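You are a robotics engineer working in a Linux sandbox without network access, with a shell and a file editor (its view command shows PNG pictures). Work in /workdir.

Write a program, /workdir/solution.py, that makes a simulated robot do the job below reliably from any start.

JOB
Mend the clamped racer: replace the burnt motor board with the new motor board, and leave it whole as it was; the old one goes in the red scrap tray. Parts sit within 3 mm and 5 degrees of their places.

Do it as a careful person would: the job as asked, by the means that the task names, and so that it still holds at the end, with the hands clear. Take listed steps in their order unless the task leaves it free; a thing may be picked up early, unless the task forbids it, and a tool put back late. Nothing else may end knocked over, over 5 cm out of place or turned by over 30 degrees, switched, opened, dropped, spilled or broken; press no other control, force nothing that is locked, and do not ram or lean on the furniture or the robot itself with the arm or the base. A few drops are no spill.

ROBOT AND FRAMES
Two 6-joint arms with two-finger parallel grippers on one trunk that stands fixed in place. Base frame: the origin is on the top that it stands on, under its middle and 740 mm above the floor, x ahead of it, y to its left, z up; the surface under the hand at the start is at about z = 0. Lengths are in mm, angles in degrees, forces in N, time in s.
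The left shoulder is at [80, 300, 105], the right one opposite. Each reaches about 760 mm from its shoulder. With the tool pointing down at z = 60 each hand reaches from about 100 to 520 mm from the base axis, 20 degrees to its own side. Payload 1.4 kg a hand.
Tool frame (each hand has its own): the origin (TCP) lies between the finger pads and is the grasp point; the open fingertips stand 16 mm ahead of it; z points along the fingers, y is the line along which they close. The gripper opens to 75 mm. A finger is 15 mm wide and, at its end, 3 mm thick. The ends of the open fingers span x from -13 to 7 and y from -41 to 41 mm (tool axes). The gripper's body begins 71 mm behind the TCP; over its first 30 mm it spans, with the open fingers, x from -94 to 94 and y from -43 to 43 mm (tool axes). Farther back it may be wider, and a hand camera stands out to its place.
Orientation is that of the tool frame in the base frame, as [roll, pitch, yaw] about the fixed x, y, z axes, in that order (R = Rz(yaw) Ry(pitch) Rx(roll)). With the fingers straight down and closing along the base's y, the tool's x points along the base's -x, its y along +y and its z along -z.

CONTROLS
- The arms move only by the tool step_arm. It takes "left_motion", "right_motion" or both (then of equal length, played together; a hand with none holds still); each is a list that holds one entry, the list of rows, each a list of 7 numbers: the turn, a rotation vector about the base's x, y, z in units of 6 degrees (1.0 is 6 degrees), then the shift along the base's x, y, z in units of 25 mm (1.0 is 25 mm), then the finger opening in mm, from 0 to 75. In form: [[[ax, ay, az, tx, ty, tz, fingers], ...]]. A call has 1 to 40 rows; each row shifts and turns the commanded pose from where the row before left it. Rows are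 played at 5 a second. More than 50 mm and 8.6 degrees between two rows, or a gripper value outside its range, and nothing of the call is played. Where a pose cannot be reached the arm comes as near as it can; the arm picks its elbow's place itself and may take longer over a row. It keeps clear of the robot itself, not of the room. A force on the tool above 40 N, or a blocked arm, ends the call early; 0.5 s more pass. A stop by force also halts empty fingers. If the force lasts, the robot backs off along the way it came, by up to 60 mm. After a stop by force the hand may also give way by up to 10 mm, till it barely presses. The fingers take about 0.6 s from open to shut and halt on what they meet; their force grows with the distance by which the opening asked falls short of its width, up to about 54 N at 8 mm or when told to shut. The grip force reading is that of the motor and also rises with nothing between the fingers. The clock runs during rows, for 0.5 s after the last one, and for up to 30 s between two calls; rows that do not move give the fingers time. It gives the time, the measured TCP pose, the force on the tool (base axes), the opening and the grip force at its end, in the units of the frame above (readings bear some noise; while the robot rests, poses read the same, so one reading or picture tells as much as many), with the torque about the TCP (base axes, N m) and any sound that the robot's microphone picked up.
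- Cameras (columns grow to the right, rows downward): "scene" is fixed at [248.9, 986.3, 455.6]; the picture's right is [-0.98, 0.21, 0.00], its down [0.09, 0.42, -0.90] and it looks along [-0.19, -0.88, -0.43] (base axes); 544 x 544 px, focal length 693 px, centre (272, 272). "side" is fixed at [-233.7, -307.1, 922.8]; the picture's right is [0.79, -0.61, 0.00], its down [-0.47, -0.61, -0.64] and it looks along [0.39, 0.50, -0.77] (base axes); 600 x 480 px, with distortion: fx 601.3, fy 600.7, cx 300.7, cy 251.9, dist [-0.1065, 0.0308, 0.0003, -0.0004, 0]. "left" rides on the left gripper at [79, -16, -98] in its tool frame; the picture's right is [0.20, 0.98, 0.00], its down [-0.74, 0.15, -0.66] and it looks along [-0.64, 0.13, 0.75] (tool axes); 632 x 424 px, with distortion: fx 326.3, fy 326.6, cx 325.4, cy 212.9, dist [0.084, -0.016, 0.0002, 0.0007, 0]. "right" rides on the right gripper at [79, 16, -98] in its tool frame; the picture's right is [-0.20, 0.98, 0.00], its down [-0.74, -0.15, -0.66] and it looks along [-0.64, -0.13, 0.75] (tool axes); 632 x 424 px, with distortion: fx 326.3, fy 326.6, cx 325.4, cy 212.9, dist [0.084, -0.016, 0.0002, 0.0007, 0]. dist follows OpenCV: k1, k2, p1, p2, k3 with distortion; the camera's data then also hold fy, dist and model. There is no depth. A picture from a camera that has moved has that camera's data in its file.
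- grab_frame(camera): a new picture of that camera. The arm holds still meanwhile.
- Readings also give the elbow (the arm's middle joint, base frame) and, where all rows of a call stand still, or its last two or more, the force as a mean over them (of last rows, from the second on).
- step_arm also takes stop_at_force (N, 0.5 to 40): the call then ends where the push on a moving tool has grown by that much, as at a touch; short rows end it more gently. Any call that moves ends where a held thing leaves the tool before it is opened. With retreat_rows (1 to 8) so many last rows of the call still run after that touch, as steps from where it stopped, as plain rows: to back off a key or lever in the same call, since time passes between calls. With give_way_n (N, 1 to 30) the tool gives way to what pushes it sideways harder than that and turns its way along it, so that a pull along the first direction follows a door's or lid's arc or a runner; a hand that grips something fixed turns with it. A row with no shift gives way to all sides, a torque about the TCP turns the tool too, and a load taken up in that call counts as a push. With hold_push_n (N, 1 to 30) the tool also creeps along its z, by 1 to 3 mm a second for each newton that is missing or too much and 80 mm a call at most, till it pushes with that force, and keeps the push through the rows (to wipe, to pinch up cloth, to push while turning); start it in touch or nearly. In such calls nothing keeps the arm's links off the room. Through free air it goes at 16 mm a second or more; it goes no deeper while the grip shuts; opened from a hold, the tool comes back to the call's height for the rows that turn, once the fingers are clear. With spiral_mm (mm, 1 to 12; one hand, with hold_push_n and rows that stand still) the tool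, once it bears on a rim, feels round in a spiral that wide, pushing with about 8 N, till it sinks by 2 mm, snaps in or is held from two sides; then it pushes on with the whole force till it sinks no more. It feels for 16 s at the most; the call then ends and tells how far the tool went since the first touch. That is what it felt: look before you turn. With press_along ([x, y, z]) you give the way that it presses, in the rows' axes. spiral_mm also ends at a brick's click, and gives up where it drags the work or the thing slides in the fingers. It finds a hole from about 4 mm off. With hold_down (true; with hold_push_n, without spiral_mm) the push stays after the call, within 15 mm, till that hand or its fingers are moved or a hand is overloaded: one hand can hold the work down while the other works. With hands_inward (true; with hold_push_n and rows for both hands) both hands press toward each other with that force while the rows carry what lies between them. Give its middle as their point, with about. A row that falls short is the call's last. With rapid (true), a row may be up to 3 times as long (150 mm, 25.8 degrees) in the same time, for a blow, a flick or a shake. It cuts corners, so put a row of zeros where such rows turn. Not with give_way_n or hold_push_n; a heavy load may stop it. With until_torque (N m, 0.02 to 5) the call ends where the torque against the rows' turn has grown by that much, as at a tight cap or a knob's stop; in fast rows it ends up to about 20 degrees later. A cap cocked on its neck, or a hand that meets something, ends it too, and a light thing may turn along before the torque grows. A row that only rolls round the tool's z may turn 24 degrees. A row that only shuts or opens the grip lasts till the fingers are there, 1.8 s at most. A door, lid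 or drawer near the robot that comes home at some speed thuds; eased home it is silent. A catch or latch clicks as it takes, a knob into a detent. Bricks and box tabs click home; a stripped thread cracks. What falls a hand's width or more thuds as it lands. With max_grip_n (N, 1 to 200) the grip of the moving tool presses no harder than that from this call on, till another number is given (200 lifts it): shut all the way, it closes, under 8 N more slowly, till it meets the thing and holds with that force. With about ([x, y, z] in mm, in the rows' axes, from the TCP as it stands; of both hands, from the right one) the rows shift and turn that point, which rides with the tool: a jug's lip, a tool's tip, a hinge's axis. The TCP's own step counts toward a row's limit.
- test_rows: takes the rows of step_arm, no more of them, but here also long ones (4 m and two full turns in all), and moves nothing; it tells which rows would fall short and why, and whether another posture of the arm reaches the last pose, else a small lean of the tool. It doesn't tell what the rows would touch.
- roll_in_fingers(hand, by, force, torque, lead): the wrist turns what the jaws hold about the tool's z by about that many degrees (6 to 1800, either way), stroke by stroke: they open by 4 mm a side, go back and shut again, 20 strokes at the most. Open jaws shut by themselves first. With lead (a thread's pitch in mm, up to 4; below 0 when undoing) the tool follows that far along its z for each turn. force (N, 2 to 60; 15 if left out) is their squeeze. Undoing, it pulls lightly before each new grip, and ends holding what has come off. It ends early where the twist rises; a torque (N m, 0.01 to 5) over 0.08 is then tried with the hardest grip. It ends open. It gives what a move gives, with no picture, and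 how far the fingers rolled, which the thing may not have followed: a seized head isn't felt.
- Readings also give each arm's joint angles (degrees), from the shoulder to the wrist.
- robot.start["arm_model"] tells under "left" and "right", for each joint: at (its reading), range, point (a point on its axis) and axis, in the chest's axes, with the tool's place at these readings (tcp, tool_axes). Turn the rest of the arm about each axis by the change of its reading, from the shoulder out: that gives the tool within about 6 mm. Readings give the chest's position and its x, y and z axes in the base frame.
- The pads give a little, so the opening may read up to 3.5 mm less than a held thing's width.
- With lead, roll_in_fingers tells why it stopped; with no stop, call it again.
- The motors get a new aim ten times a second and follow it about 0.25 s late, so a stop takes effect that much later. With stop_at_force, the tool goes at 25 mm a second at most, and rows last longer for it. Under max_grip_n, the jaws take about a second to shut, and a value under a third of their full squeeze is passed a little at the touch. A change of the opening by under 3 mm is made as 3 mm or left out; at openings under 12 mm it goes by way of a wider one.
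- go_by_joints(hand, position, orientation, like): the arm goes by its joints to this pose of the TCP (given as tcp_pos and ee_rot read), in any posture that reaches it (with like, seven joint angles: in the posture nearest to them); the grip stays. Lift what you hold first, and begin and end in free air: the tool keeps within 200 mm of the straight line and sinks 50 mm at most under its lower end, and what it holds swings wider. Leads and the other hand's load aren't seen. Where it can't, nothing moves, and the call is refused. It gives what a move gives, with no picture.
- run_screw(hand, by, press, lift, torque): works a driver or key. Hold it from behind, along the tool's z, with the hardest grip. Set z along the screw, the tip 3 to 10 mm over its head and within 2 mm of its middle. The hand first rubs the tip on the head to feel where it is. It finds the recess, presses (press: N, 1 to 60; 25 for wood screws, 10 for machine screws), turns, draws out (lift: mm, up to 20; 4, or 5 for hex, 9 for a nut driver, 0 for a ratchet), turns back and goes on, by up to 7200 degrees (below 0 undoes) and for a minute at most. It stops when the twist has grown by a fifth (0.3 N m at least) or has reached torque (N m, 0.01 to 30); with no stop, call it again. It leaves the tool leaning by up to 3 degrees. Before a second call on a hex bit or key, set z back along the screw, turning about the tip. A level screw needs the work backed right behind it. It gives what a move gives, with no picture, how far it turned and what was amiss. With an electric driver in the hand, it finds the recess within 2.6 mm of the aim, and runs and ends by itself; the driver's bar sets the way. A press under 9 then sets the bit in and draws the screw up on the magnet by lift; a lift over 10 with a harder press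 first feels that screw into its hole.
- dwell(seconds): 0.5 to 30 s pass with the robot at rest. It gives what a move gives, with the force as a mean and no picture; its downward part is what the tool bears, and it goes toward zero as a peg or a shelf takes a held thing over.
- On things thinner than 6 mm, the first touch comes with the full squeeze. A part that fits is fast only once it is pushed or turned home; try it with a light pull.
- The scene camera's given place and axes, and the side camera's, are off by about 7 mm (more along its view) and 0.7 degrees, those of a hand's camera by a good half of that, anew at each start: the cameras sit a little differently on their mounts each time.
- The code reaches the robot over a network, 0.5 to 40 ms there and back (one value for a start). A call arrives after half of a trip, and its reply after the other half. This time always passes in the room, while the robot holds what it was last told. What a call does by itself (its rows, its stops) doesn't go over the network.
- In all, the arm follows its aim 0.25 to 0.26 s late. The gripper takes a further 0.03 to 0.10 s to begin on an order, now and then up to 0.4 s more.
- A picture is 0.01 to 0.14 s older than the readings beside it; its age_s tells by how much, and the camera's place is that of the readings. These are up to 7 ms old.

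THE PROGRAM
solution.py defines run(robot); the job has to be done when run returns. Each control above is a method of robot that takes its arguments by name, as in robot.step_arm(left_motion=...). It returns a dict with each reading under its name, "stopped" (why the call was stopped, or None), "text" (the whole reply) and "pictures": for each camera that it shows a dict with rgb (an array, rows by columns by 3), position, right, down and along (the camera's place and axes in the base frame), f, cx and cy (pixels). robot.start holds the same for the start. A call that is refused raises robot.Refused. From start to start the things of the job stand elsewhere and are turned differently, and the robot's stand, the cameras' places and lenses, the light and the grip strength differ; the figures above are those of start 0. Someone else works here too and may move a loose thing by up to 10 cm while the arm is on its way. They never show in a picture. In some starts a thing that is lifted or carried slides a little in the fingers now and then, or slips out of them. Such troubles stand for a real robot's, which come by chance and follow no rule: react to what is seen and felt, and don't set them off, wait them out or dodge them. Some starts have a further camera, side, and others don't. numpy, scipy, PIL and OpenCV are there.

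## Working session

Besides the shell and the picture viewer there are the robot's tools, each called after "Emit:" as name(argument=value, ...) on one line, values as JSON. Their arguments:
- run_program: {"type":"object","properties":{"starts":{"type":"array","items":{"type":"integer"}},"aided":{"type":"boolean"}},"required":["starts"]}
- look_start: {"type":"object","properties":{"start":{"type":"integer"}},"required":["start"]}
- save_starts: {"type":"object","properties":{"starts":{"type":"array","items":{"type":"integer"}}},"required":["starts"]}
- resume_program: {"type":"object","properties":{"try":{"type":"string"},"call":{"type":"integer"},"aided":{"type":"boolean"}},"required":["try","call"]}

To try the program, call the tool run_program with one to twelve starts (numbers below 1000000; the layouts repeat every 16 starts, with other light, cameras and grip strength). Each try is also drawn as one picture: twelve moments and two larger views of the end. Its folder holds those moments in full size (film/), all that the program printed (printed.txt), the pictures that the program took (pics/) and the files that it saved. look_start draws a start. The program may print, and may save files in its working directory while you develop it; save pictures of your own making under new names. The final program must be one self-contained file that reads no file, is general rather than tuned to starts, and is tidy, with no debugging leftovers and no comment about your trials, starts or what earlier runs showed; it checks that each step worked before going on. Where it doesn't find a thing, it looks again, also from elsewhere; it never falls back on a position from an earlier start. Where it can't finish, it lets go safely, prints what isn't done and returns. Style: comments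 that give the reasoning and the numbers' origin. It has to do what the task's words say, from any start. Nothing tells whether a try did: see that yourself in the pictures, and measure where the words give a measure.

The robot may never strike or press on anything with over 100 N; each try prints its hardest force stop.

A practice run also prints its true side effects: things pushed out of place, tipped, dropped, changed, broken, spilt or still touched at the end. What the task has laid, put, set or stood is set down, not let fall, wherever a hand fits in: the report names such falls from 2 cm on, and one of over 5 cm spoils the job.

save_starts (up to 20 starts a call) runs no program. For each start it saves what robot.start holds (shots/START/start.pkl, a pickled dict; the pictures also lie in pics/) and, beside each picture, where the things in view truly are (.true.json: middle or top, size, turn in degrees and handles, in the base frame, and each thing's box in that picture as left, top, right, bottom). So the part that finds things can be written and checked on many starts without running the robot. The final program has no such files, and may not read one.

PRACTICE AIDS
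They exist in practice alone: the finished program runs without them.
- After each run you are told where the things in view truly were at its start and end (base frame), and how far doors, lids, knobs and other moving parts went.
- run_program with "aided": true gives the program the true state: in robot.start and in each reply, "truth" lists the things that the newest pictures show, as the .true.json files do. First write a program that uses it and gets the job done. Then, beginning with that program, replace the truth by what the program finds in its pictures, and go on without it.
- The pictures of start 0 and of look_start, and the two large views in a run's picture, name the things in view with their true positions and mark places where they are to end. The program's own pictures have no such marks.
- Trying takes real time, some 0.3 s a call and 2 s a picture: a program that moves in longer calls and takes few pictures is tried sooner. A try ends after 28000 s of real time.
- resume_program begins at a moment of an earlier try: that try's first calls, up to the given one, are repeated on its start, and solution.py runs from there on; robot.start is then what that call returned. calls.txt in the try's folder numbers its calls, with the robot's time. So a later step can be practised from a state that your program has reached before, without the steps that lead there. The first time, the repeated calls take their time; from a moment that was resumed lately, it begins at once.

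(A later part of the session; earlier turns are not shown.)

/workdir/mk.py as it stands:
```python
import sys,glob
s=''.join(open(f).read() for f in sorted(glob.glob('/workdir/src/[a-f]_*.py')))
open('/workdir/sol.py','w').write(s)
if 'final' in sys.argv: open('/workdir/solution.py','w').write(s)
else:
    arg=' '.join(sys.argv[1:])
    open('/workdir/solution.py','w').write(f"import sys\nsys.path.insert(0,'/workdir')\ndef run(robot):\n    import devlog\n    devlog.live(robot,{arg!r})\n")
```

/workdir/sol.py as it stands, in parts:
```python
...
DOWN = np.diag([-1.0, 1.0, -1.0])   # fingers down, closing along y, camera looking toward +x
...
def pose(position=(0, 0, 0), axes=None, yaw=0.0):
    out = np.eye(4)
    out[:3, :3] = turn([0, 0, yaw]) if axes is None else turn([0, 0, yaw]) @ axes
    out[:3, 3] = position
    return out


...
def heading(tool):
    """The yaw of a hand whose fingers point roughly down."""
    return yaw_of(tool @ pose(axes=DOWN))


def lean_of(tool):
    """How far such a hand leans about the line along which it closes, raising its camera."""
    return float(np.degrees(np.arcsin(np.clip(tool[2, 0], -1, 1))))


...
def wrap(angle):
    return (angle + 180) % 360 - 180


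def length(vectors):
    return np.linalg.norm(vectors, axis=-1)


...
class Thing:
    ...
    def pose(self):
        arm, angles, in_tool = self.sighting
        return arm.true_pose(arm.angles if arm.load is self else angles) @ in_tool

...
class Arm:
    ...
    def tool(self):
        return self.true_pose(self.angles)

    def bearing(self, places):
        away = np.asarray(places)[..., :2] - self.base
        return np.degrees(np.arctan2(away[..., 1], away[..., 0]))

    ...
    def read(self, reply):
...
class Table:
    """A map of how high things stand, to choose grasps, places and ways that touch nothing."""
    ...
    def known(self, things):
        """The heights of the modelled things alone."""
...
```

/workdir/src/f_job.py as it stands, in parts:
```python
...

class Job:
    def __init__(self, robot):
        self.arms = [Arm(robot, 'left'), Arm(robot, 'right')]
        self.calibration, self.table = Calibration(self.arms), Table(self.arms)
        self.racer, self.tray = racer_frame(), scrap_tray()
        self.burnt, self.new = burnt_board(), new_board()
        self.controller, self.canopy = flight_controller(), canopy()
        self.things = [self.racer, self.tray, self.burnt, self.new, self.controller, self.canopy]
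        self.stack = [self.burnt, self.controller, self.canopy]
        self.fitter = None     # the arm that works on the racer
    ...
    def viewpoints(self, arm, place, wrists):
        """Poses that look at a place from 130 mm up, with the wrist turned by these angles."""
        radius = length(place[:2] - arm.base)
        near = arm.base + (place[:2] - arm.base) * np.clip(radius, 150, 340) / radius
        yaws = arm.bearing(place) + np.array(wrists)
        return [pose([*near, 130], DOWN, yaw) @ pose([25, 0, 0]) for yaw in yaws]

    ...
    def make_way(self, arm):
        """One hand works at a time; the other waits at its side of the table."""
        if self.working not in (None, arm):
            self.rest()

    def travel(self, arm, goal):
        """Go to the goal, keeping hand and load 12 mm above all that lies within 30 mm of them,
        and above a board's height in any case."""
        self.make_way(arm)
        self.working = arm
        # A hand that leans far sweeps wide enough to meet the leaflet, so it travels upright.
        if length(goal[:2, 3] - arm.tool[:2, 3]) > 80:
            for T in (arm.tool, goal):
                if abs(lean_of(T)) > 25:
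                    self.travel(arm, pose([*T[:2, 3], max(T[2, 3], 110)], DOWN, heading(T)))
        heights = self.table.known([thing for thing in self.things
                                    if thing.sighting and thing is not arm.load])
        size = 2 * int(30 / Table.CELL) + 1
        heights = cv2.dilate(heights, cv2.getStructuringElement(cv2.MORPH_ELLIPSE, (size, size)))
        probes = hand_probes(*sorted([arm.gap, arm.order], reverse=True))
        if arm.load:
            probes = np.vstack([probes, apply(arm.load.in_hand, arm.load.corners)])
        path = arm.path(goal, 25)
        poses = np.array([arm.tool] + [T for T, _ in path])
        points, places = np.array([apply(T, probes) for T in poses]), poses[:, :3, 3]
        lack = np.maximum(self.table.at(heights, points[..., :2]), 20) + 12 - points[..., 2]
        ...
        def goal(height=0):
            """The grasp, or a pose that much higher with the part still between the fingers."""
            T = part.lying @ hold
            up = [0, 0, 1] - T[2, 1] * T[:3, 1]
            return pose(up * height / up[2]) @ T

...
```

View /tmp/m.png

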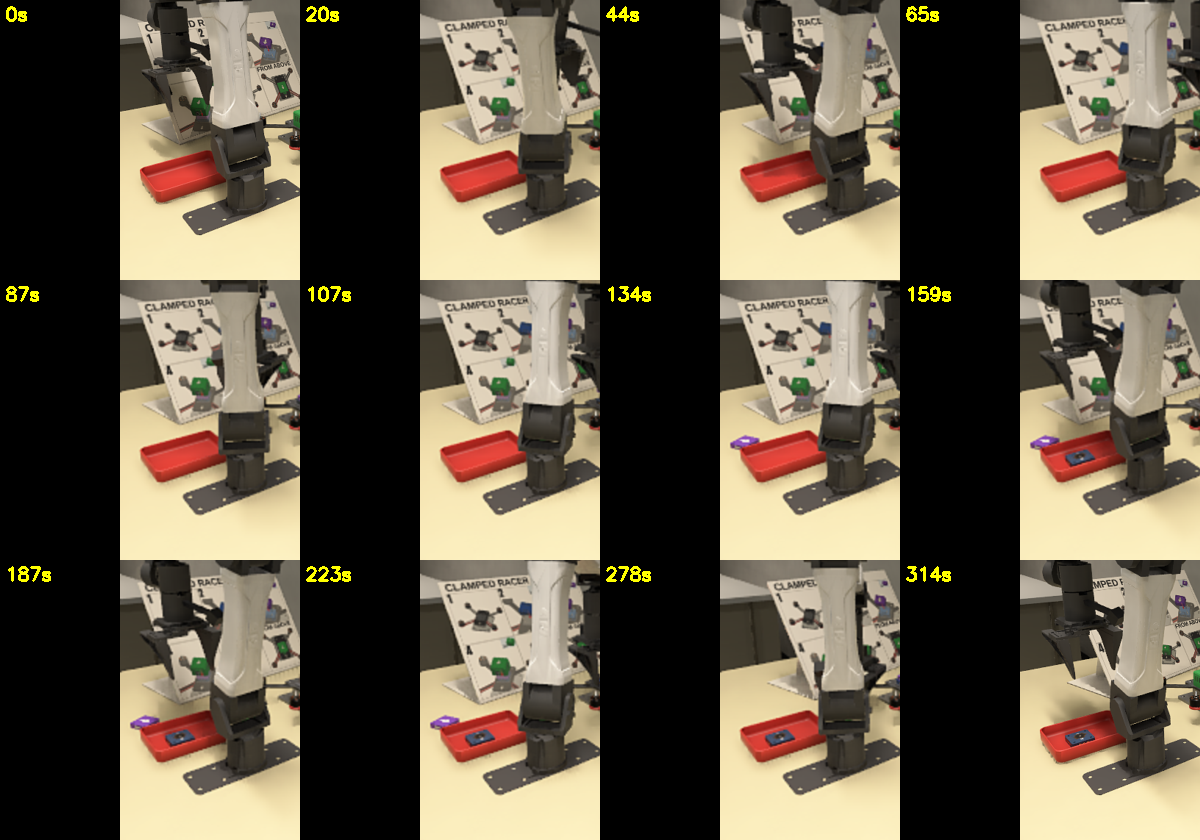

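```bash
cd /workdir && python - <<'E'
import cv2,numpy as np
ns=['078','157','160','164','166','169','172','179','191']
ims=[]
for n in ns:
    im=cv2.imread(f'runs/040_start2001/pics/{n}_left.png'); cv2.putText(im,n,(5,20),0,.6,(0,255,255),2); ims.append(im)
im=np.vstack([np.hstack(ims[i:i+3]) for i in range(0,9,3)])
cv2.imwrite('/tmp/m.png',cv2.resize(im,None,fx=.7,fy=.7,interpolation=cv2.INTER_AREA))
E
sed -n 128,160p runs/040_start2001/calls.txt | tr '\n' ';'; cat src/e_table.py; sed -n '/^def hand_probes/,/^def strain/p' src/*.py
```

```text
128 224.6 s grab_frame;129 228.1 s test_rows;130 232.9 s step_arm;131 232.9 s grab_frame;132 235.9 s step_arm;133 236.7 s step_arm;134 236.7 s grab_frame;135 239.2 s step_arm;136 239.2 s grab_frame;137 242.3 s test_rows;138 243.5 s step_arm;139 243.5 s grab_frame;140 246.5 s step_arm;141 247.2 s step_arm;142 247.3 s grab_frame;143 248.9 s step_arm;144 250.3 s step_arm;145 251.8 s step_arm;146 252.6 s step_arm;147 256.9 s step_arm;148 257.0 s grab_frame;149 258.9 s step_arm;150 258.9 s grab_frame;151 260.4 s step_arm;152 260.5 s grab_frame;153 262.8 s step_arm;154 264.1 s step_arm;155 265.7 s step_arm;156 265.7 s grab_frame;157 267.8 s test_rows;158 271.7 s step_arm;159 271.8 s grab_frame;160 274.7 s step_arm;# --------------------------------------------------------------------------- room on the table

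class Table:
    """A map of how high things stand, to choose grasps, places and ways that touch nothing."""

    CELL = 4.0
    ORIGIN = np.array([-100.0, -660.0])
    NEAR = 250   # tall things stand farther ahead, or the hands could not have started there

    def __init__(self, arms):
        X, Y = np.meshgrid(np.arange(190), np.arange(330))
        self.places = self.ORIGIN + self.CELL * np.stack([X, Y], -1)
        self.votes = np.zeros(X.shape)   # above 0 where bare table was seen
        self.tints = {}
        # The robot's own mast, on the origin, and the arms' feet, with their plates.
        self.robot = 400.0 * (length(self.places) < 58)
        for arm in arms:
            away = np.abs(self.places - arm.base)
            self.robot += 400.0 * (length(away) < 50) + 8.0 * np.all(away < [40, 105], -1)

    def colours(self, view, screens):
        """The table's cells in a view: their tint, as logs of yellow over blue and of red over
        green, which shadows leave alone; their brightness; a weight that falls with distance."""
        points = np.dstack([self.places, np.zeros(self.votes.shape)])
        rgb = view.sample(view.project(points), cv2.blur(view.rgb, (5, 5)))
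        distance = length(points - view.eye)
        return (np.log(rgb + 4) @ [[0.5, 1], [0.5, -1], [-1, 0]], rgb[..., 1],
                view.shows(points, screens) * (distance < SIGHT) * (200 / distance) ** 2)

    def learn(self, views):
        """Near the robot a camera sees mostly table, which tells its tint in that camera."""
        seen = [self.colours(view, view.fingers) for view in views]
        near = (self.places[..., 0] > 100) & (self.places[..., 0] < 290)
        self.tints[views[0].arm] = np.median(
            np.vstack([tint[near & (weight > 0)] for tint, _, weight in seen]), 0)

    def note(self, view, screens):
        """The table's yellow varies by 0.03; the leaflet's paper has 0.13 less of it. Glare
        bleaches the table as well, so what is nearly white does not count against it."""
        tint, brightness, weight = self.colours(view, screens)
        alike = np.all(np.abs(tint - self.tints[view.arm] - [0.015, 0]) < [0.08, 0.05], -1)
        self.votes += weight * np.where(alike, 1.0, -1.0 * (brightness < 225))

    def note_under(self, part):
        """What a part covers is table, and will be free once it is gone."""
        self.votes[length(self.places - part.pose[:2, 3]) < length(part.half) + 10] = 5

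    def note_obstacle(self, place):
        self.votes[length(self.places - place) < 35] = -50

    def known(self, things):
        """The heights of the modelled things alone."""
        heights = np.zeros(self.votes.shape, np.float32)
        for thing in things:
            T = thing.lying
            if T[2, 3] < 15 and tilt_of(T) < 5:   # it stands on the table
                T = raised(T, -T[2, 3])
            for solid in thing.solids:
                points, layer = apply(T, solid.points), np.zeros_like(heights)
                cells = np.int32(np.round((points[:, :2] - self.ORIGIN) / self.CELL))
                cv2.fillConvexPoly(layer, cv2.convexHull(cells), float(points[:, 2].max()))
                heights = np.maximum(heights, layer)
        return heights

    def heights(self, things):
        """All heights. What was never seen bare is taken to rise from its rim as steeply as the
        leaflet on its stand does: 60 degrees, or 1.75 mm for each mm."""
        known = self.known(things)
        # Specks under 28 mm across that pass for table are pictures on the leaflet.
        bare = cv2.morphologyEx(np.uint8((self.votes > 0) | (known > 0)), cv2.MORPH_OPEN,
                                np.ones((7, 7), np.uint8)) > 0
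        depth = self.distances(bare)
        # The leaflet faces the robot and its sides are sheer, so in a wide patch the depth counts
        # from the front rim. It may stand askew: the greatest within 40 mm sideways is taken.
        X = self.places[..., 0]
        wide = ~bare & (X > self.NEAR) & (cv2.dilate(depth, np.ones((21, 21), np.uint8)) > 30)
        behind = np.nan_to_num(X - np.fmax.accumulate(np.where(bare, X, np.nan), 1))
        sheer = wide * cv2.dilate(behind, np.ones((21, 1), np.uint8))
        # Its lowest 12 mm mirror the table's tint and are missed.
        depth = np.maximum(depth, cv2.dilate(sheer, np.ones((7, 7), np.uint8)))
        return np.maximum(np.maximum(known, self.robot), 1.75 * np.maximum(depth - self.CELL, 0))

    def distances(self, mask):
        return cv2.distanceTransform(np.uint8(~mask), cv2.DIST_L2, 5) * self.CELL

    def at(self, image, places):
        cells = np.float32((places - self.ORIGIN) / self.CELL)
        return cv2.remap(np.float32(image), cells[..., 0], cells[..., 1], cv2.INTER_LINEAR)

    def room(self, heights, probes, places, yaws):
        """The least room sideways (places by yaws) of probes, whose z is their true height. It
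        is below 0 where one of them lies inside something."""
        out = np.full((len(places), len(yaws)), np.inf)
        levels = np.maximum(probes[:, 2] // 4 * 4, 0)
        for z in np.unique(levels):
            free = self.distances(heights > z)
            free -= np.maximum(self.distances(heights <= z) - self.CELL, 0)
            for k, yaw in enumerate(yaws):
                points = places[:, None] + apply(pose(yaw=yaw), probes[levels == z])[:, :2]
                out[:, k] = np.minimum(out[:, k], self.at(free, points).min(1))
        return out - self.CELL / 2


def strain(arm, places, headings, lean):
    """A cost (places by headings) for working there. The arm is best at 170 to 260 mm from its
    foot. Its wrist turns 118 degrees either way, of which some are kept for corrections, and a
    sideways lean shifts that range. The fingers lean toward the foot by 40 degrees at 150 mm
    from it and by 20 at 300 mm."""
    radius = length(places - arm.base)[:, None]
    wrist = np.abs(wrap(headings - arm.bearing(places)[:, None]))
    inward, sideways = lean * np.cos(np.radians(wrist)), lean * np.sin(np.radians(wrist))
    wrist = wrist - 0.45 * sideways
    cost = (np.maximum(radius - 260, 0) / 80) ** 2 + (np.maximum(170 - radius, 0) / 30) ** 2
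    return np.where((wrist < 106) & (inward < 60 - radius / 7.5), cost + (wrist / 90) ** 4, np.inf)


def crowding(room):
    """A cost for having less than 30 mm of room, which soars under 10 mm."""
    return (np.maximum(30 - room, 0) / 14) ** 2 + (np.maximum(10 - room, 0) / 2.5) ** 2


def hand_probes(opening, width):
    """Points round the hand and its camera, in the tool frame, to test the room it needs while
    the fingers go between that opening and a part's width."""
    levels, backs, thicknesses = np.array(FINGER_SECTIONS[::-1], float).T
    points = []
    for z in range(16, -62, -13):   # each slice is taken as wide as it is at its top
        back, thick = (np.interp(z - 13, levels, values) for values in (backs, thicknesses))
        points += [(x, s * y, z) for s in (1, -1) for y in (width / 2, opening / 2 + thick)
                   for x in np.linspace(back, 7, int((7 - back) / 14) + 2)]
    return np.vstack([points, BODY, WRIST])


# ------------------------------------------------------------------------------------ seeing

SIGHT = 560   # farther off, a board is under 25 pixels wide


def likeness(rgb, paint):
    """How well each pixel shows the paint, from 0 to 1; hue hardly changes with the light."""
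    flat = np.ascontiguousarray(rgb, np.float32).reshape(-1, 1, 3)
    hue, saturation, value = cv2.cvtColor(flat, cv2.COLOR_RGB2HSV).reshape(-1, 3).T
    middle, width, least = HUES[paint]
    saturation = saturation * value / (value + 8)   # grain makes near black look coloured
    return (np.clip((width - np.abs(wrap(hue - middle))) / 8 + 0.5, 0, 1)
            * np.clip((saturation - least) / 0.12 + 0.5, 0, 1)
            * np.clip((value - 16) / 10, 0, 1)).reshape(rgb.shape[:-1])


def camera_pose(picture):
    axes = np.array([picture['right'], picture['down'], picture['along']], float).T
    return pose(picture['position'], Rotation.from_matrix(axes).as_matrix())


def planes_of(solids, T):
    return [solid.planes @ inverse(T) for solid in solids]


class View:
    """A picture of a hand's camera, with the place it was taken from."""

    def __init__(self, arm, picture):
        self.arm, self.angles, self.gap = arm, arm.angles, arm.gap
        self.raw = np.asarray(picture['rgb'])
        self.focal = np.array([picture['f'], picture.get('fy', picture['f'])], float)
        self.centre = np.array([picture['cx'], picture['cy']], float)
        self.lens = np.array(picture.get('dist', np.zeros(5)), float)
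        self.hand = hand_solids(self.gap)
        self.refresh()

    def refresh(self):
        """Take up the arm's newest calibration."""
        self.rgb = self.raw * self.arm.gains
        self.tool = self.arm.true_pose(self.angles)
        self.place = self.tool @ self.arm.mount
        self.eye, self.to_camera = self.place[:3, 3], inverse(self.place)
        self.fingers = planes_of(self.hand, self.tool)

    def project(self, points):
        P = apply(self.to_camera, points)
        x, y = (P[..., k] / np.maximum(P[..., 2], 1.0) for k in (0, 1))
        k1, k2, p1, p2, k3 = self.lens
        r2 = np.minimum(x * x + y * y, 2.5)   # the polynomial folds back far outside the picture
        k = 1 + r2 * (k1 + r2 * (k2 + r2 * k3))
        bent = np.stack([x * k + 2 * p1 * x * y + p2 * (r2 + 2 * x * x),
                         y * k + 2 * p2 * x * y + p1 * (r2 + 2 * y * y)], -1)
        return bent * self.focal + self.centre

    def ray(self, pixel):
        bent = np.reshape((pixel - self.centre) / self.focal, (1, 1, 2))
        flat = cv2.undistortPoints(bent, np.eye(3), self.lens).ravel()
        return self.place[:3, :3] @ np.r_[flat, 1]

    def ground(self, pixel, z):
        """Where a pixel's ray comes down to height z, if that is within sight."""
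        ray = self.ray(pixel)
        reach = (z - self.eye[2]) / min(ray[2], -1e-6)
        return self.eye + ray * reach if reach * length(ray) < SIGHT else None

    def sample(self, pixels, image=None):
        pixels = pixels.astype(np.float32)
        return cv2.remap(self.rgb if image is None else image, pixels[..., 0], pixels[..., 1],
                         cv2.INTER_LINEAR)

    def shows(self, points, screens):
        """Which points lie in the picture with none of the screens (sets of planes) in front."""
        pixels = self.project(points)
        seen = np.all((pixels > 4) & (pixels < np.array(self.rgb.shape[1::-1]) - 5), -1)
        seen &= apply(self.to_camera, points)[..., 2] > 20
        rays = points[seen] - self.eye
        free = np.ones(len(rays), bool)
        for planes in screens:
            # Clip each ray by the planes. They are set 0.3 mm in, or a body would hide its skin.
            speed = rays @ planes[:, :3].T
            at = -(planes @ np.r_[self.eye, 1] + 0.3) / np.where(speed == 0, 1e-9, speed)
            enters, leaves = np.where(speed < 0, at, 0).max(1), np.where(speed < 0, 1, at).min(1)
            free &= np.maximum(enters, 0) >= np.minimum(leaves, 1)
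        seen[seen] = free
        return seen


def trace(view, outline, T):
    """Points about 3 pixels apart along an outline: in the model's frame and in the picture,
    the inward normal there, and the share of a full step that each stands for."""
    P = apply(view.to_camera @ T, outline.points)
    flat = P[:, :2] / np.maximum(P[:, 2:], 10)
    ring = np.arange(len(P))
    if outline.bulky:
        ring = cv2.convexHull(flat.astype(np.float32), returnPoints=False).ravel()
    following = np.roll(ring, -1)
    sense = np.sign(np.sum(flat[ring, 0] * flat[following, 1] - flat[ring, 1] * flat[following, 0]))
    if outline.sides is not None:
        ring, following = ring[outline.sides], following[outline.sides]
    steps = length(flat[following] - flat[ring]) * view.focal[0] / 3
    counts = np.clip(np.round(steps - 0.5), 1, 80).astype(int)
    first, last = (outline.points[np.repeat(k, counts)] for k in (ring, following))
    shares = np.concatenate([np.arange(1, n + 1) / (n + 1) for n in counts])
    points = first + (last - first) * shares[:, None]
    pixels = view.project(apply(T, points))
    along = view.project(apply(T, points + 0.01 * (last - first))) - pixels
    normals = sense * np.c_[-along[:, 1], along[:, 0]] / (length(along)[:, None] + 1e-12)
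    return points, pixels, normals, np.repeat(np.minimum(steps / counts, 1), counts)


def find_edges(view, outline, pixels, normals, reach):
    """The best edge along each normal, to a fraction of a pixel, and the trust in it (0 to 1)."""
    reach = min(reach, outline.reach)
    offsets = np.arange(-reach - 3, reach + 3.01, 0.5)
    line = pixels[:, None] + offsets[:, None] * normals[:, None]
    beside = np.c_[-normals[:, 1], normals[:, 0]][:, None]
    rgb = sum(view.sample(line + k * beside) for k in (-1, 0, 1)) / 3
    slope = 2 * gaussian_filter1d(rgb @ np.float32(MIXES[outline.kind]), 1.6, axis=1, order=1)
    contrast = slope / (gaussian_filter1d(rgb.max(2), 4, axis=1) + 15)
    score = np.minimum(contrast, 0.25 + 0.1 * contrast)   # among clear edges, nearness decides
    for paint, shift in ((outline.inner, -5), (outline.outer, 5)):
        if paint:
            score = score * np.roll(likeness(rgb, paint), shift, 1)
    peak = (slope >= np.roll(slope, 1, 1)) & (slope > np.roll(slope, -1, 1))
    peak &= np.abs(offsets) <= reach
    best = np.argmax(np.where(peak, score * (1 - 0.5 * (offsets / reach) ** 2), -1), 1)
    rows, best = np.arange(len(best)), best.clip(1, len(offsets) - 2)
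    a, b, c = (slope[rows, best + k] for k in (-1, 0, 1))
    offset = offsets[best] + 0.5 * np.clip(0.5 * (a - c) / np.minimum(a - 2 * b + c, -1e-6), -1, 1)
    return (pixels + offset[:, None] * normals,
            np.clip((score[rows, best] * peak[rows, best] - 0.015) / 0.06, 0, 1))


class Fit:
    """A model laid over a picture, by robust least squares on the distances to its edges.

    The pose starts at start (else at guess) and is drawn toward guess, which is good to about
    shift mm and tilt degrees. reaches are the search widths in pixels, round by round.
< truncated lines 273-542 >
...eply[self.side + '_tcp_pos'], axes),
                          np.array(reply[self.side + '_joint angles'], float)[self.joints])
        self.gap = reply[self.side + '_finger_gap']
        self.squeeze = reply[self.side + '_gripper_force']
        self.sounds += re.findall(r'\w+', str(reply.get('heard', '')))
        self.reply = reply

    def look(self):
        picture = self.robot.grab_frame(camera=self.side)['pictures'][self.side]
        self.take_reading(camera_pose(picture) @ inverse(self.given_mount), self.angles)
        return View(self, picture)

    def grips(self, part):
        """Whether the gap fits the part; the pads make it read up to 3.5 mm less."""
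        return part.width - 4 < self.gap < part.width + 0.2 and self.squeeze > 5

    def unload(self):
        """The part is no longer held; where it lies now has to be seen."""
        part = self.load
        part.note(self, self.angles, part.pose)
        part.trusted, self.load = False, None
        return part

    def motion(self, steps, opening):
        """Steps (shift in mm, turn in degrees) as the robot takes them."""
        rows = [np.r_[step[3:] / 6, step[:3] / 25, opening].tolist() for step in steps]
        return {self.side + '_motion': [rows]}

    def play(self, steps, **options):
        """Play steps; returns why they were stopped, if so."""
        for first in range(0, len(steps), 40):
            motion = self.motion(steps[first:first + 40], self.order)
            try:
                self.read(self.robot.step_arm(**motion, **options))
            except self.robot.Refused as refusal:
                raise Mishap(f'a move was refused: {refusal}')
            if self.load and self.gap < self.load.width - 10:
                self.load.fallen = True
                raise Mishap(f'the {self.unload().name} left the fingers')
            if self.reply['stopped']:
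                break
        return self.reply['stopped']

    def path(self, goal, pace):
        """Poses along the straight line to the goal, each with its joint readings as a seed.
        The turn follows the joints, so the wrist goes the way round that its limits allow."""
        start, end = self.tool, self.posture(goal)
        count = int(np.ceil(max(length(goal[:3, 3] - start[:3, 3]) / pace, 1,
                                np.abs(end - self.angles)[[0, 5]].sum() / 6,
                                length(difference(goal, start)[3:]) / 6)))
        shares = np.arange(1, count + 1)[:, None] / count
        seeds = self.angles + shares * (end - self.angles)
        places = start[:3, 3] + shares * (goal[:3, 3] - start[:3, 3])
        # Within 160 mm of its own foot the hand may meet it, and a leaning hand from farther
        # off, so there the line bends round.
        away = places[:, :2] - self.base
        radii = length(np.array([start[:2, 3], goal[:2, 3]]) - self.base)
        lean = max(abs(lean_of(start)), abs(lean_of(goal)))
        least = np.minimum(radii[0] + shares * (radii[1] - radii[0]), 160 + 2.5 * lean)
        places[:, :2] = self.base + away * np.maximum(least / length(away)[:, None], 1)
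        return [(pose(place, self.true_pose(seed)[:3, :3]), seed)
                for place, seed in zip(places, seeds)]

    def steps(self, path):
        """Rows are steps from the commanded pose, which friction keeps a little apart from the
        read one; stepping by the change of the reading wanted keeps that lead."""
        poses = [self.chain(self.angles)[0]]
        poses += [self.chain(self.solve(T, seed, self.offsets, self.limits))[0] for T, seed in path]
        return [difference(after, before) for before, after in zip(poses, poses[1:])]

    def reaches(self, goal, opening):
        """Whether the robot lets the hand come down to the goal, with 3 mm to spare all round."""
        path, seed = self.path(raised(goal, 80), 25)[::-4][::-1], self.posture(goal)
        around = [(pose([3 * sx, 3 * sy, 0]) @ goal, seed) for sx, sy in CORNERS]
        reply = self.robot.test_rows(**self.motion(self.steps(path + around), opening))
        short = reply.get(self.side + ' hand would fall short', '').split('(')[0]
        return all(int(row) <= len(path) for row in re.findall(r'\d+', short))

    def follow(self, path, **options):
        steps = []
        for step in self.steps(path):
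            parts = int(max(length(step[:3]) / 45, length(step[3:]) / 8)) + 1   # a row's limits
            steps += [step / parts] * parts
        return self.play(steps, **options)

    def glide(self, goal, pace=25, **options):
        """Go straight to the goal, at pace mm to a row of 0.2 s."""
        return self.follow(self.path(goal, pace), **options)

    def settle(self, goal, within, pace=25, **options):
        """Go to the goal, and repeat for what friction leaves over."""
        for _ in range(3):
            stopped = self.glide(goal, pace, **options)
            if stopped:
                raise Mishap(f'the {self.side} hand was stopped: {stopped}')
            if length(goal[:3, 3] - self.tool[:3, 3]) < within:
                break

    def lower(self, goal, force, beyond=0.0):
        """Go down to the goal, or that far beyond, until something is touched. Returns how high
        above the goal the hand is then. Friction can pass for a touch, so a stop short of the
        goal only counts when a second push gets hardly farther."""
        height = np.inf
        for _ in range(4):
            stopped = self.glide(raised(goal, -beyond), 4, stop_at_force=force)
            before, height = height, self.tool[2, 3] - goal[2, 3]
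            if height < 1.5 or (stopped and height > before - 3):
                break
        return height

    def set_fingers(self, opening):
        self.order = opening
        self.play([np.zeros(6)] * 3)

    def calibrate_colours(self, views):
        """The lower edge of every picture shows the gripper's body. It is a neutral grey, on
        which the table throws 2 % more red and 5 % less blue."""
        grey = np.mean([view.raw[-40:, 200:430] for view in views], (0, 1, 2))
        self.gains = np.float32([1.02, 1, 0.95] * grey[1:2] / grey)

    def calibrate_mount(self, views):
        """Find the camera's true place on the hand from the fingers, which it always sees.
        Its given axes are good to 0.4 degrees, its given place only to several mm."""
        fits = [(view, Fit(view, finger_outlines(view.gap), [], [], view.tool, 6, 0.4,
                           reaches=(30, 25, 20, 12, 8, 5, 3, 2), pivot=view.eye)) for view in views]
        best = max(fit.match for _, fit in fits)
        if best > 0.6:
            steps = [difference(inverse(fit.pose) @ view.place, self.mount)
                     for view, fit in fits if fit.match > 0.85 * best]
            self.mount = moved(self.mount, np.median(steps, 0), self.mount[:3, 3])
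        return best > 0.6


class Calibration:
    """The constant errors of both arms' joint readings, found from what the cameras see: the
    clamped racer never moves, and it and all loose things stand level at a known height."""

    def __init__(self, arms):
        self.arms, self.sightings, self.racer = arms, [], None

    def add(self, view, fit, floor=None):
        """Take in a fit of the racer or, with its floor's height, of a loose thing."""
        if floor is None and self.racer is None:
            self.racer = pose([*fit.pose[:2, 3], 0], yaw=yaw_of(fit.pose))
        # Backlash and sag add about 1 mm and 0.3 degrees, which tells more at a distance.
        slack = 1 + length(fit.pose[:3, 3] - view.eye) / 300
        spread = fit.spread + np.diag([slack ** 2] * 3 + [0.4 ** 2] * 3)
        rows = [0, 1, 2, 3, 4, 5] if floor is None else [2, 3, 4]
        whiten = np.linalg.inv(np.linalg.cholesky(spread[np.ix_(rows, rows)])) @ np.eye(6)[rows]
        self.sightings.append((view.arm, view.angles, inverse(view.tool) @ fit.pose, floor, whiten))
        for _ in range(3):
            self.improve()
        view.refresh()

    def improve(self):
        """One step of robust least squares on 12 joint errors and the racer's x, y and yaw."""
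        prior = np.diag([1 / 2.5] * 12 + [1e-3] * 3)   # the errors are a few degrees
        left, right = [prior], [-prior @ np.r_[self.arms[0].offsets, self.arms[1].offsets, 0, 0, 0]]
        for arm, angles, in_tool, floor, whiten in self.sightings:
            T, jacobian = arm.chain(angles + arm.offsets, in_tool)
            rows, first = np.zeros((6, 15)), 6 * self.arms.index(arm)
            rows[:, first:first + 6] = jacobian
            if floor is None:
                rows[[0, 1, 5], [12, 13, 14]] = -1
            true = self.racer if floor is None else pose([*T[:2, 3], floor], yaw=yaw_of(T))
            miss = whiten @ difference(true, T)
            weight = (1 + np.mean(miss ** 2) / 4) ** -0.5
            left.append(weight * whiten @ rows)
            right.append(weight * miss)
        step = np.linalg.lstsq(np.vstack(left), np.concatenate(right), rcond=None)[0]
        for k, arm in enumerate(self.arms):
            arm.offsets = arm.offsets + step[6 * k:6 * k + 6]
        if self.racer is not None:
            self.racer = moved(self.racer, np.r_[step[12:14], 0, 0, 0, step[14]], self.racer[:3, 3])


# --------------------------------------------------------------------------- room on the table

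class Table:
    """A map of how high things stand, to choose grasps, places and ways that touch nothing."""

    CELL = 4.0
    ORIGIN = np.array([-100.0, -660.0])
    NEAR = 250   # tall things stand farther ahead, or the hands could not have started there

    def __init__(self, arms):
        X, Y = np.meshgrid(np.arange(190), np.arange(330))
        self.places = self.ORIGIN + self.CELL * np.stack([X, Y], -1)
        self.votes = np.zeros(X.shape)   # above 0 where bare table was seen
        self.tints = {}
        # The robot's own mast, on the origin, and the arms' feet, with their plates.
        self.robot = 400.0 * (length(self.places) < 58)
        for arm in arms:
            away = np.abs(self.places - arm.base)
            self.robot += 400.0 * (length(away) < 50) + 8.0 * np.all(away < [40, 105], -1)

    def colours(self, view, screens):
        """The table's cells in a view: their tint, as logs of yellow over blue and of red over
        green, which shadows leave alone; their brightness; a weight that falls with distance."""
        points = np.dstack([self.places, np.zeros(self.votes.shape)])
        rgb = view.sample(view.project(points), cv2.blur(view.rgb, (5, 5)))
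        distance = length(points - view.eye)
        return (np.log(rgb + 4) @ [[0.5, 1], [0.5, -1], [-1, 0]], rgb[..., 1],
                view.shows(points, screens) * (distance < SIGHT) * (200 / distance) ** 2)

    def learn(self, views):
        """Near the robot a camera sees mostly table, which tells its tint in that camera."""
        seen = [self.colours(view, view.fingers) for view in views]
        near = (self.places[..., 0] > 100) & (self.places[..., 0] < 290)
        self.tints[views[0].arm] = np.median(
            np.vstack([tint[near & (weight > 0)] for tint, _, weight in seen]), 0)

    def note(self, view, screens):
        """The table's yellow varies by 0.03; the leaflet's paper has 0.13 less of it. Glare
        bleaches the table as well, so what is nearly white does not count against it."""
        tint, brightness, weight = self.colours(view, screens)
        alike = np.all(np.abs(tint - self.tints[view.arm] - [0.015, 0]) < [0.08, 0.05], -1)
        self.votes += weight * np.where(alike, 1.0, -1.0 * (brightness < 225))

    def note_under(self, part):
        """What a part covers is table, and will be free once it is gone."""
        self.votes[length(self.places - part.pose[:2, 3]) < length(part.half) + 10] = 5

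    def note_obstacle(self, place):
        self.votes[length(self.places - place) < 35] = -50

    def known(self, things):
        """The heights of the modelled things alone."""
        heights = np.zeros(self.votes.shape, np.float32)
        for thing in things:
            T = thing.lying
            if T[2, 3] < 15 and tilt_of(T) < 5:   # it stands on the table
                T = raised(T, -T[2, 3])
            for solid in thing.solids:
                points, layer = apply(T, solid.points), np.zeros_like(heights)
                cells = np.int32(np.round((points[:, :2] - self.ORIGIN) / self.CELL))
                cv2.fillConvexPoly(layer, cv2.convexHull(cells), float(points[:, 2].max()))
                heights = np.maximum(heights, layer)
        return heights

    def heights(self, things):
        """All heights. What was never seen bare is taken to rise from its rim as steeply as the
        leaflet on its stand does: 60 degrees, or 1.75 mm for each mm."""
        known = self.known(things)
        # Specks under 28 mm across that pass for table are pictures on the leaflet.
        bare = cv2.morphologyEx(np.uint8((self.votes > 0) | (known > 0)), cv2.MORPH_OPEN,
                                np.ones((7, 7), np.uint8)) > 0
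        depth = self.distances(bare)
        # The leaflet faces the robot and its sides are sheer, so in a wide patch the depth counts
        # from the front rim. It may stand askew: the greatest within 40 mm sideways is taken.
        X = self.places[..., 0]
        wide = ~bare & (X > self.NEAR) & (cv2.dilate(depth, np.ones((21, 21), np.uint8)) > 30)
        behind = np.nan_to_num(X - np.fmax.accumulate(np.where(bare, X, np.nan), 1))
        sheer = wide * cv2.dilate(behind, np.ones((21, 1), np.uint8))
        # Its lowest 12 mm mirror the table's tint and are missed.
        depth = np.maximum(depth, cv2.dilate(sheer, np.ones((7, 7), np.uint8)))
        return np.maximum(np.maximum(known, self.robot), 1.75 * np.maximum(depth - self.CELL, 0))

    def distances(self, mask):
        return cv2.distanceTransform(np.uint8(~mask), cv2.DIST_L2, 5) * self.CELL

    def at(self, image, places):
        cells = np.float32((places - self.ORIGIN) / self.CELL)
        return cv2.remap(np.float32(image), cells[..., 0], cells[..., 1], cv2.INTER_LINEAR)

    def room(self, heights, probes, places, yaws):
        """The least room sideways (places by yaws) of probes, whose z is their true height. It
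        is below 0 where one of them lies inside something."""
        out = np.full((len(places), len(yaws)), np.inf)
        levels = np.maximum(probes[:, 2] // 4 * 4, 0)
        for z in np.unique(levels):
            free = self.distances(heights > z)
            free -= np.maximum(self.distances(heights <= z) - self.CELL, 0)
            for k, yaw in enumerate(yaws):
                points = places[:, None] + apply(pose(yaw=yaw), probes[levels == z])[:, :2]
                out[:, k] = np.minimum(out[:, k], self.at(free, points).min(1))
        return out - self.CELL / 2


def strain(arm, places, headings, lean):
```

View /tmp/m.png

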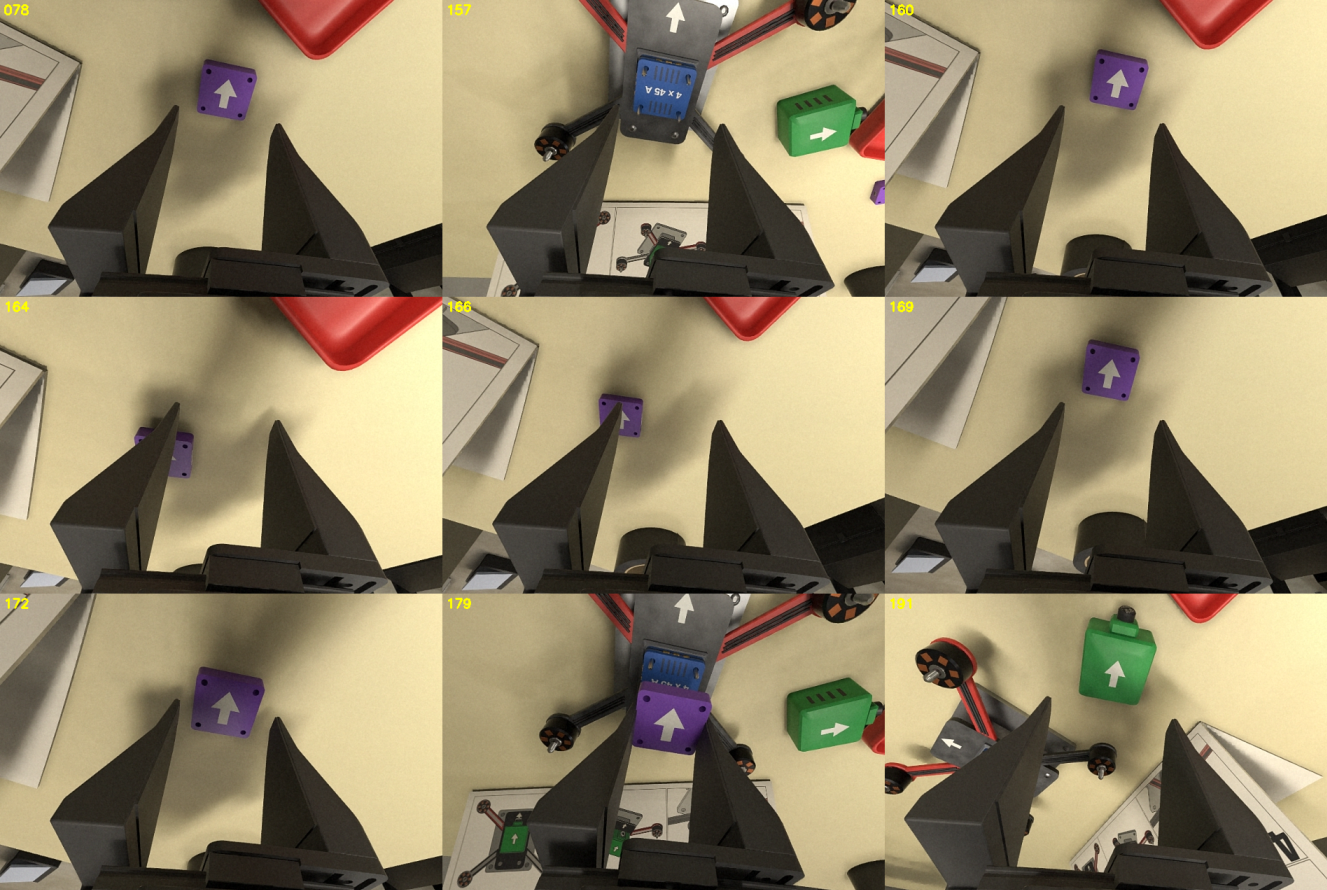

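```bash
cd /workdir && cat > solution.py <<'E'
def run(robot):
    s = robot.start
    print({k: s[k] for k in s if k.startswith('left_')})
    robot.dwell(seconds=8)
    robot.grab_frame(camera='scene')
E
sed -n '/^FINGER_SECTIONS/,/^def finger_outlines/p' src/b_models.py | head -60
```

```text
FINGER_SECTIONS = ((16, -5, 3), (-11, -27, 7.5), (-40, -62, 20), (-62, -90, 29))

# The corners of the gripper's body and of its camera.
BODY = np.array([(x, y, -62) for x in (-94, 0, 47, 94) for y in (-43, 0, 43)]
                + [(112, y, -75) for y in (-35, 0, 35)], float)
# By the arm's model the wrist runs back to 240 mm along x = -44; it is no wider than the body.
WRIST = np.vstack([rectangle(-87, -1, -43, 43, z) for z in (-160, -280)])
LEANS = range(-48, 49, 8)


def clears_table(tool):
    return tool[2, 2] < 0 and apply(tool, BODY)[:, 2].min() > 3


def hand_solids(gap):
    """The fingers and the gripper's body in the tool frame, 1 mm larger than they are."""
    out = [Solid(prism(rectangle(-94, 25, -70, 70), -62, -72))]
    for s in (1, -1):
        layers = [rectangle(x - 1, 8, s * (gap / 2 - 1), s * (gap / 2 + thick + 1), z + 1)
                  for z, x, thick in FINGER_SECTIONS]
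        out += [Solid(*layers[:2]), Solid(*layers[1:])]
    return out


def hand_probes(opening, width):
    """Points round the hand and its camera, in the tool frame, to test the room it needs while
    the fingers go between that opening and a part's width."""
    levels, backs, thicknesses = np.array(FINGER_SECTIONS[::-1], float).T
    points = []
    for z in range(16, -62, -13):   # each slice is taken as wide as it is at its top
        back, thick = (np.interp(z - 13, levels, values) for values in (backs, thicknesses))
        points += [(x, s * y, z) for s in (1, -1) for y in (width / 2, opening / 2 + thick)
                   for x in np.linspace(back, 7, int((7 - back) / 14) + 2)]
    return np.vstack([points, BODY, WRIST])
```

Emit:
resume_program(try="040_start2001", call=146)

```text
start 2001: the program ran to its end; ended at 261 s after 2 calls; force stops 0; side effects: mend fc is still touched; picture: runs/041_start2001/film.png
truly, at the start (base frame, mm): new motor board middle [197.0, -140.0, 5.0], turned 102.0 degrees; drone canopy middle [197.0, 60.0, 58.0], turned -90.0 degrees; red scrap tray top [200.0, 350.0, 4.0], turned -90.0 degrees; scrap tray middle [200.0, 350.0, 13.0], turned -90.0 degrees; leaflet middle [495.0, 112.0, 133.0], turned -81.0 degrees; glue gun middle [565.0, -460.0, 18.0], turned -86.0 degrees; duct tape middle [565.0, 580.0, 24.0], turned -94.0 degrees
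truly, at the end (base frame, mm): new motor board middle [205.0, 60.0, 49.0], turned -90.0 degrees; flight controller middle [377.0, 389.0, 40.0], turned -56.0 degrees; drone canopy middle [224.0, 226.0, 18.0], turned -150.0 degrees; burnt motor board middle [197.0, 363.0, 9.0], turned 1.0 degrees; red scrap tray top [200.0, 350.0, 4.0], turned -90.0 degrees; scrap tray middle [200.0, 350.0, 13.0], turned -90.0 degrees; duct tape middle [565.0, 580.0, 24.0], turned -94.0 degrees; leaflet middle [495.0, 112.0, 133.0], turned -81.0 degrees; glue gun middle [565.0, -460.0, 18.0], turned -86.0 degrees
{'left_tcp_pos': [375.3, 392.2, 51.4], 'left_ee_rot': [-178.1, 1.9, -147.6], 'left_wrist_force': [2.2, 0.8, -0.3], 'left_moment': [0.01, 0.03, -0.03], 'left_finger_gap': 39.0, 'left_gripper_force': 58.7, 'left_joint angles': [-18.8, 21.3, 0.0, 95.8, 60.6, 88.6, 13.6], 'left_elbow': [170.0, 337.1, 350.9]}
```

Emit:
resume_program(try="040_start2001", call=147)

```text
start 2001: the program ran to its end; ended at 266 s after 2 calls; force stops 0; side effects: mend fc is still touched; picture: runs/042_start2001/film.png
truly, at the start (base frame, mm): new motor board middle [197.0, -140.0, 5.0], turned 102.0 degrees; drone canopy middle [197.0, 60.0, 58.0], turned -90.0 degrees; red scrap tray top [200.0, 350.0, 4.0], turned -90.0 degrees; scrap tray middle [200.0, 350.0, 13.0], turned -90.0 degrees; leaflet middle [495.0, 112.0, 133.0], turned -81.0 degrees; glue gun middle [565.0, -460.0, 18.0], turned -86.0 degrees; duct tape middle [565.0, 580.0, 24.0], turned -94.0 degrees
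truly, at the end (base frame, mm): new motor board middle [205.0, 60.0, 49.0], turned -90.0 degrees; flight controller middle [205.0, 60.0, 98.0], turned -90.0 degrees; drone canopy middle [224.0, 226.0, 18.0], turned -150.0 degrees; burnt motor board middle [197.0, 363.0, 9.0], turned 1.0 degrees; red scrap tray top [200.0, 350.0, 4.0], turned -90.0 degrees; leaflet middle [490.0, 52.0, 133.0], turned -75.0 degrees; scrap tray middle [200.0, 350.0, 13.0], turned -90.0 degrees; glue gun middle [565.0, -460.0, 18.0], turned -86.0 degrees
{'left_tcp_pos': [199.4, 51.5, 112.9], 'left_ee_rot': [-176.4, 1.5, 178.7], 'left_wrist_force': [-0.9, 2.1, -1.1], 'left_moment': [-0.04, 0.02, -0.03], 'left_finger_gap': 39.0, 'left_gripper_force': 58.7, 'left_joint angles': [53.1, 4.8, 0.0, 102.2, 69.2, 88.9, 51.8], 'left_elbow': [85.0, 266.1, 367.9]}
```

```bash
cd /workdir && python - <<'E'
p='src/f_job.py'; s=open(p).read()
a=s.index("    def travel(self, arm, goal):"); b=s.index("        heights = self.table.known([thing for thing in self.things")
new='''    def travel(self, arm, goal):
        """Go to the goal, and keep clear of the leaflet on a long way."""
        self.make_way(arm)
        self.working = arm
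        if length(goal[:2, 3] - arm.tool[:2, 3]) > 80:
            for stop in way_out(arm, arm.tool) + way_out(arm, goal)[::-1]:
                self.pass_over(arm, stop)
        self.pass_over(arm, goal)

    def pass_over(self, arm, goal):
        """Go to the goal, keeping hand and load 12 mm above all that lies within 30 mm of them,
        and above a board's height in any case."""
'''
s=s[:a]+new+s[b:]
old='''class Job:
'''
new='''def way_out(arm, T):
    """The stops between a tool pose and the strip near the robot, along which it may cross.

    The hand's body stands out by 94 mm, so a hand that is far ahead, or leans far, would sweep
    the leaflet aside. It first comes upright and up, where the leaflet slopes away from it, and
    then draws straight back, with the wrist kept inside its range.
    """
    x, y, z = T[:3, 3]
    ahead, stops = x > Table.NEAR + 20, []
    if ahead or abs(lean_of(T)) > 25:
        for place in np.array([(x, y), (Table.NEAR, y)][:1 + ahead]):
            wrist = np.clip(wrap(heading(T) - arm.bearing(place)), -105, 105)
            stops.append(pose([*place, max(z, 120)], DOWN, arm.bearing(place) + wrist))
    return stops


class Job:
'''
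assert s.count(old)==1; s=s.replace(old,new)
old='''        yaws = arm.bearing(place) + np.array(wrists)
'''
new='''        near[0] = min(near[0], Table.NEAR + 80)   # at this height the leaflet leaves that room
        yaws = arm.bearing(place) + np.array(wrists)
'''
assert s.count(old)==1; s=s.replace(old,new)
open(p,'w').write(s)
E
grep -n -A8 "def bearing\|def posture\|def bends_to\|^def heading\|^def lean_of" src/*.py | cut -d- -f3- | cut -c1-110; grep -n "^POST_TOP" src/*.py; python mk.py
```

```text
src/a_geometry.py:80:def heading(tool):
    """The yaw of a hand whose fingers point roughly down."""
    return yaw_of(tool @ pose(axes=DOWN))


src/a_geometry.py:85:def lean_of(tool):
    """How far such a hand leans about the line along which it closes, raising its camera."""
    return float(np.degrees(np.arcsin(np.clip(tool[2, 0], -1, 1))))


def tilt_of(T):
    return float(np.degrees(np.arccos(np.clip(T[2, 2], -1, 1))))



src/d_arm.py:58:    def bearing(self, places):
        away = np.asarray(places)[..., :2] - self.base
        return np.degrees(np.arctan2(away[..., 1], away[..., 0]))

src/d_arm.py:62:    def posture(self, T):
        """Joint readings for a pose with the fingers roughly down, wherever the arm is now."""
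        bearing = self.bearing(T[:3, 3])
        wrist = wrap(heading(T) - bearing)
        seed = np.r_[bearing * self.axes[0, 2], self.zero[1:5], wrist * self.axes[5, 2]]
        return self.solve(T, seed, self.offsets, self.limits)

src/d_arm.py:69:    def bends_to(self, T):
        """Whether the joints allow that pose."""
        return length(difference(T, self.true_pose(self.posture(T)))) < 0.5

    def take_reading(self, T, angles):
        """The joint angles are given coarsely; refine them by the tool's pose as it was read."""
        self.angles = self.solve(T, angles, 0, self.limits + [-30, 30])

    def read(self, reply):
src/b_models.py:14:POST_TOP = 67.0      # above the table, as are the parts' seats
```

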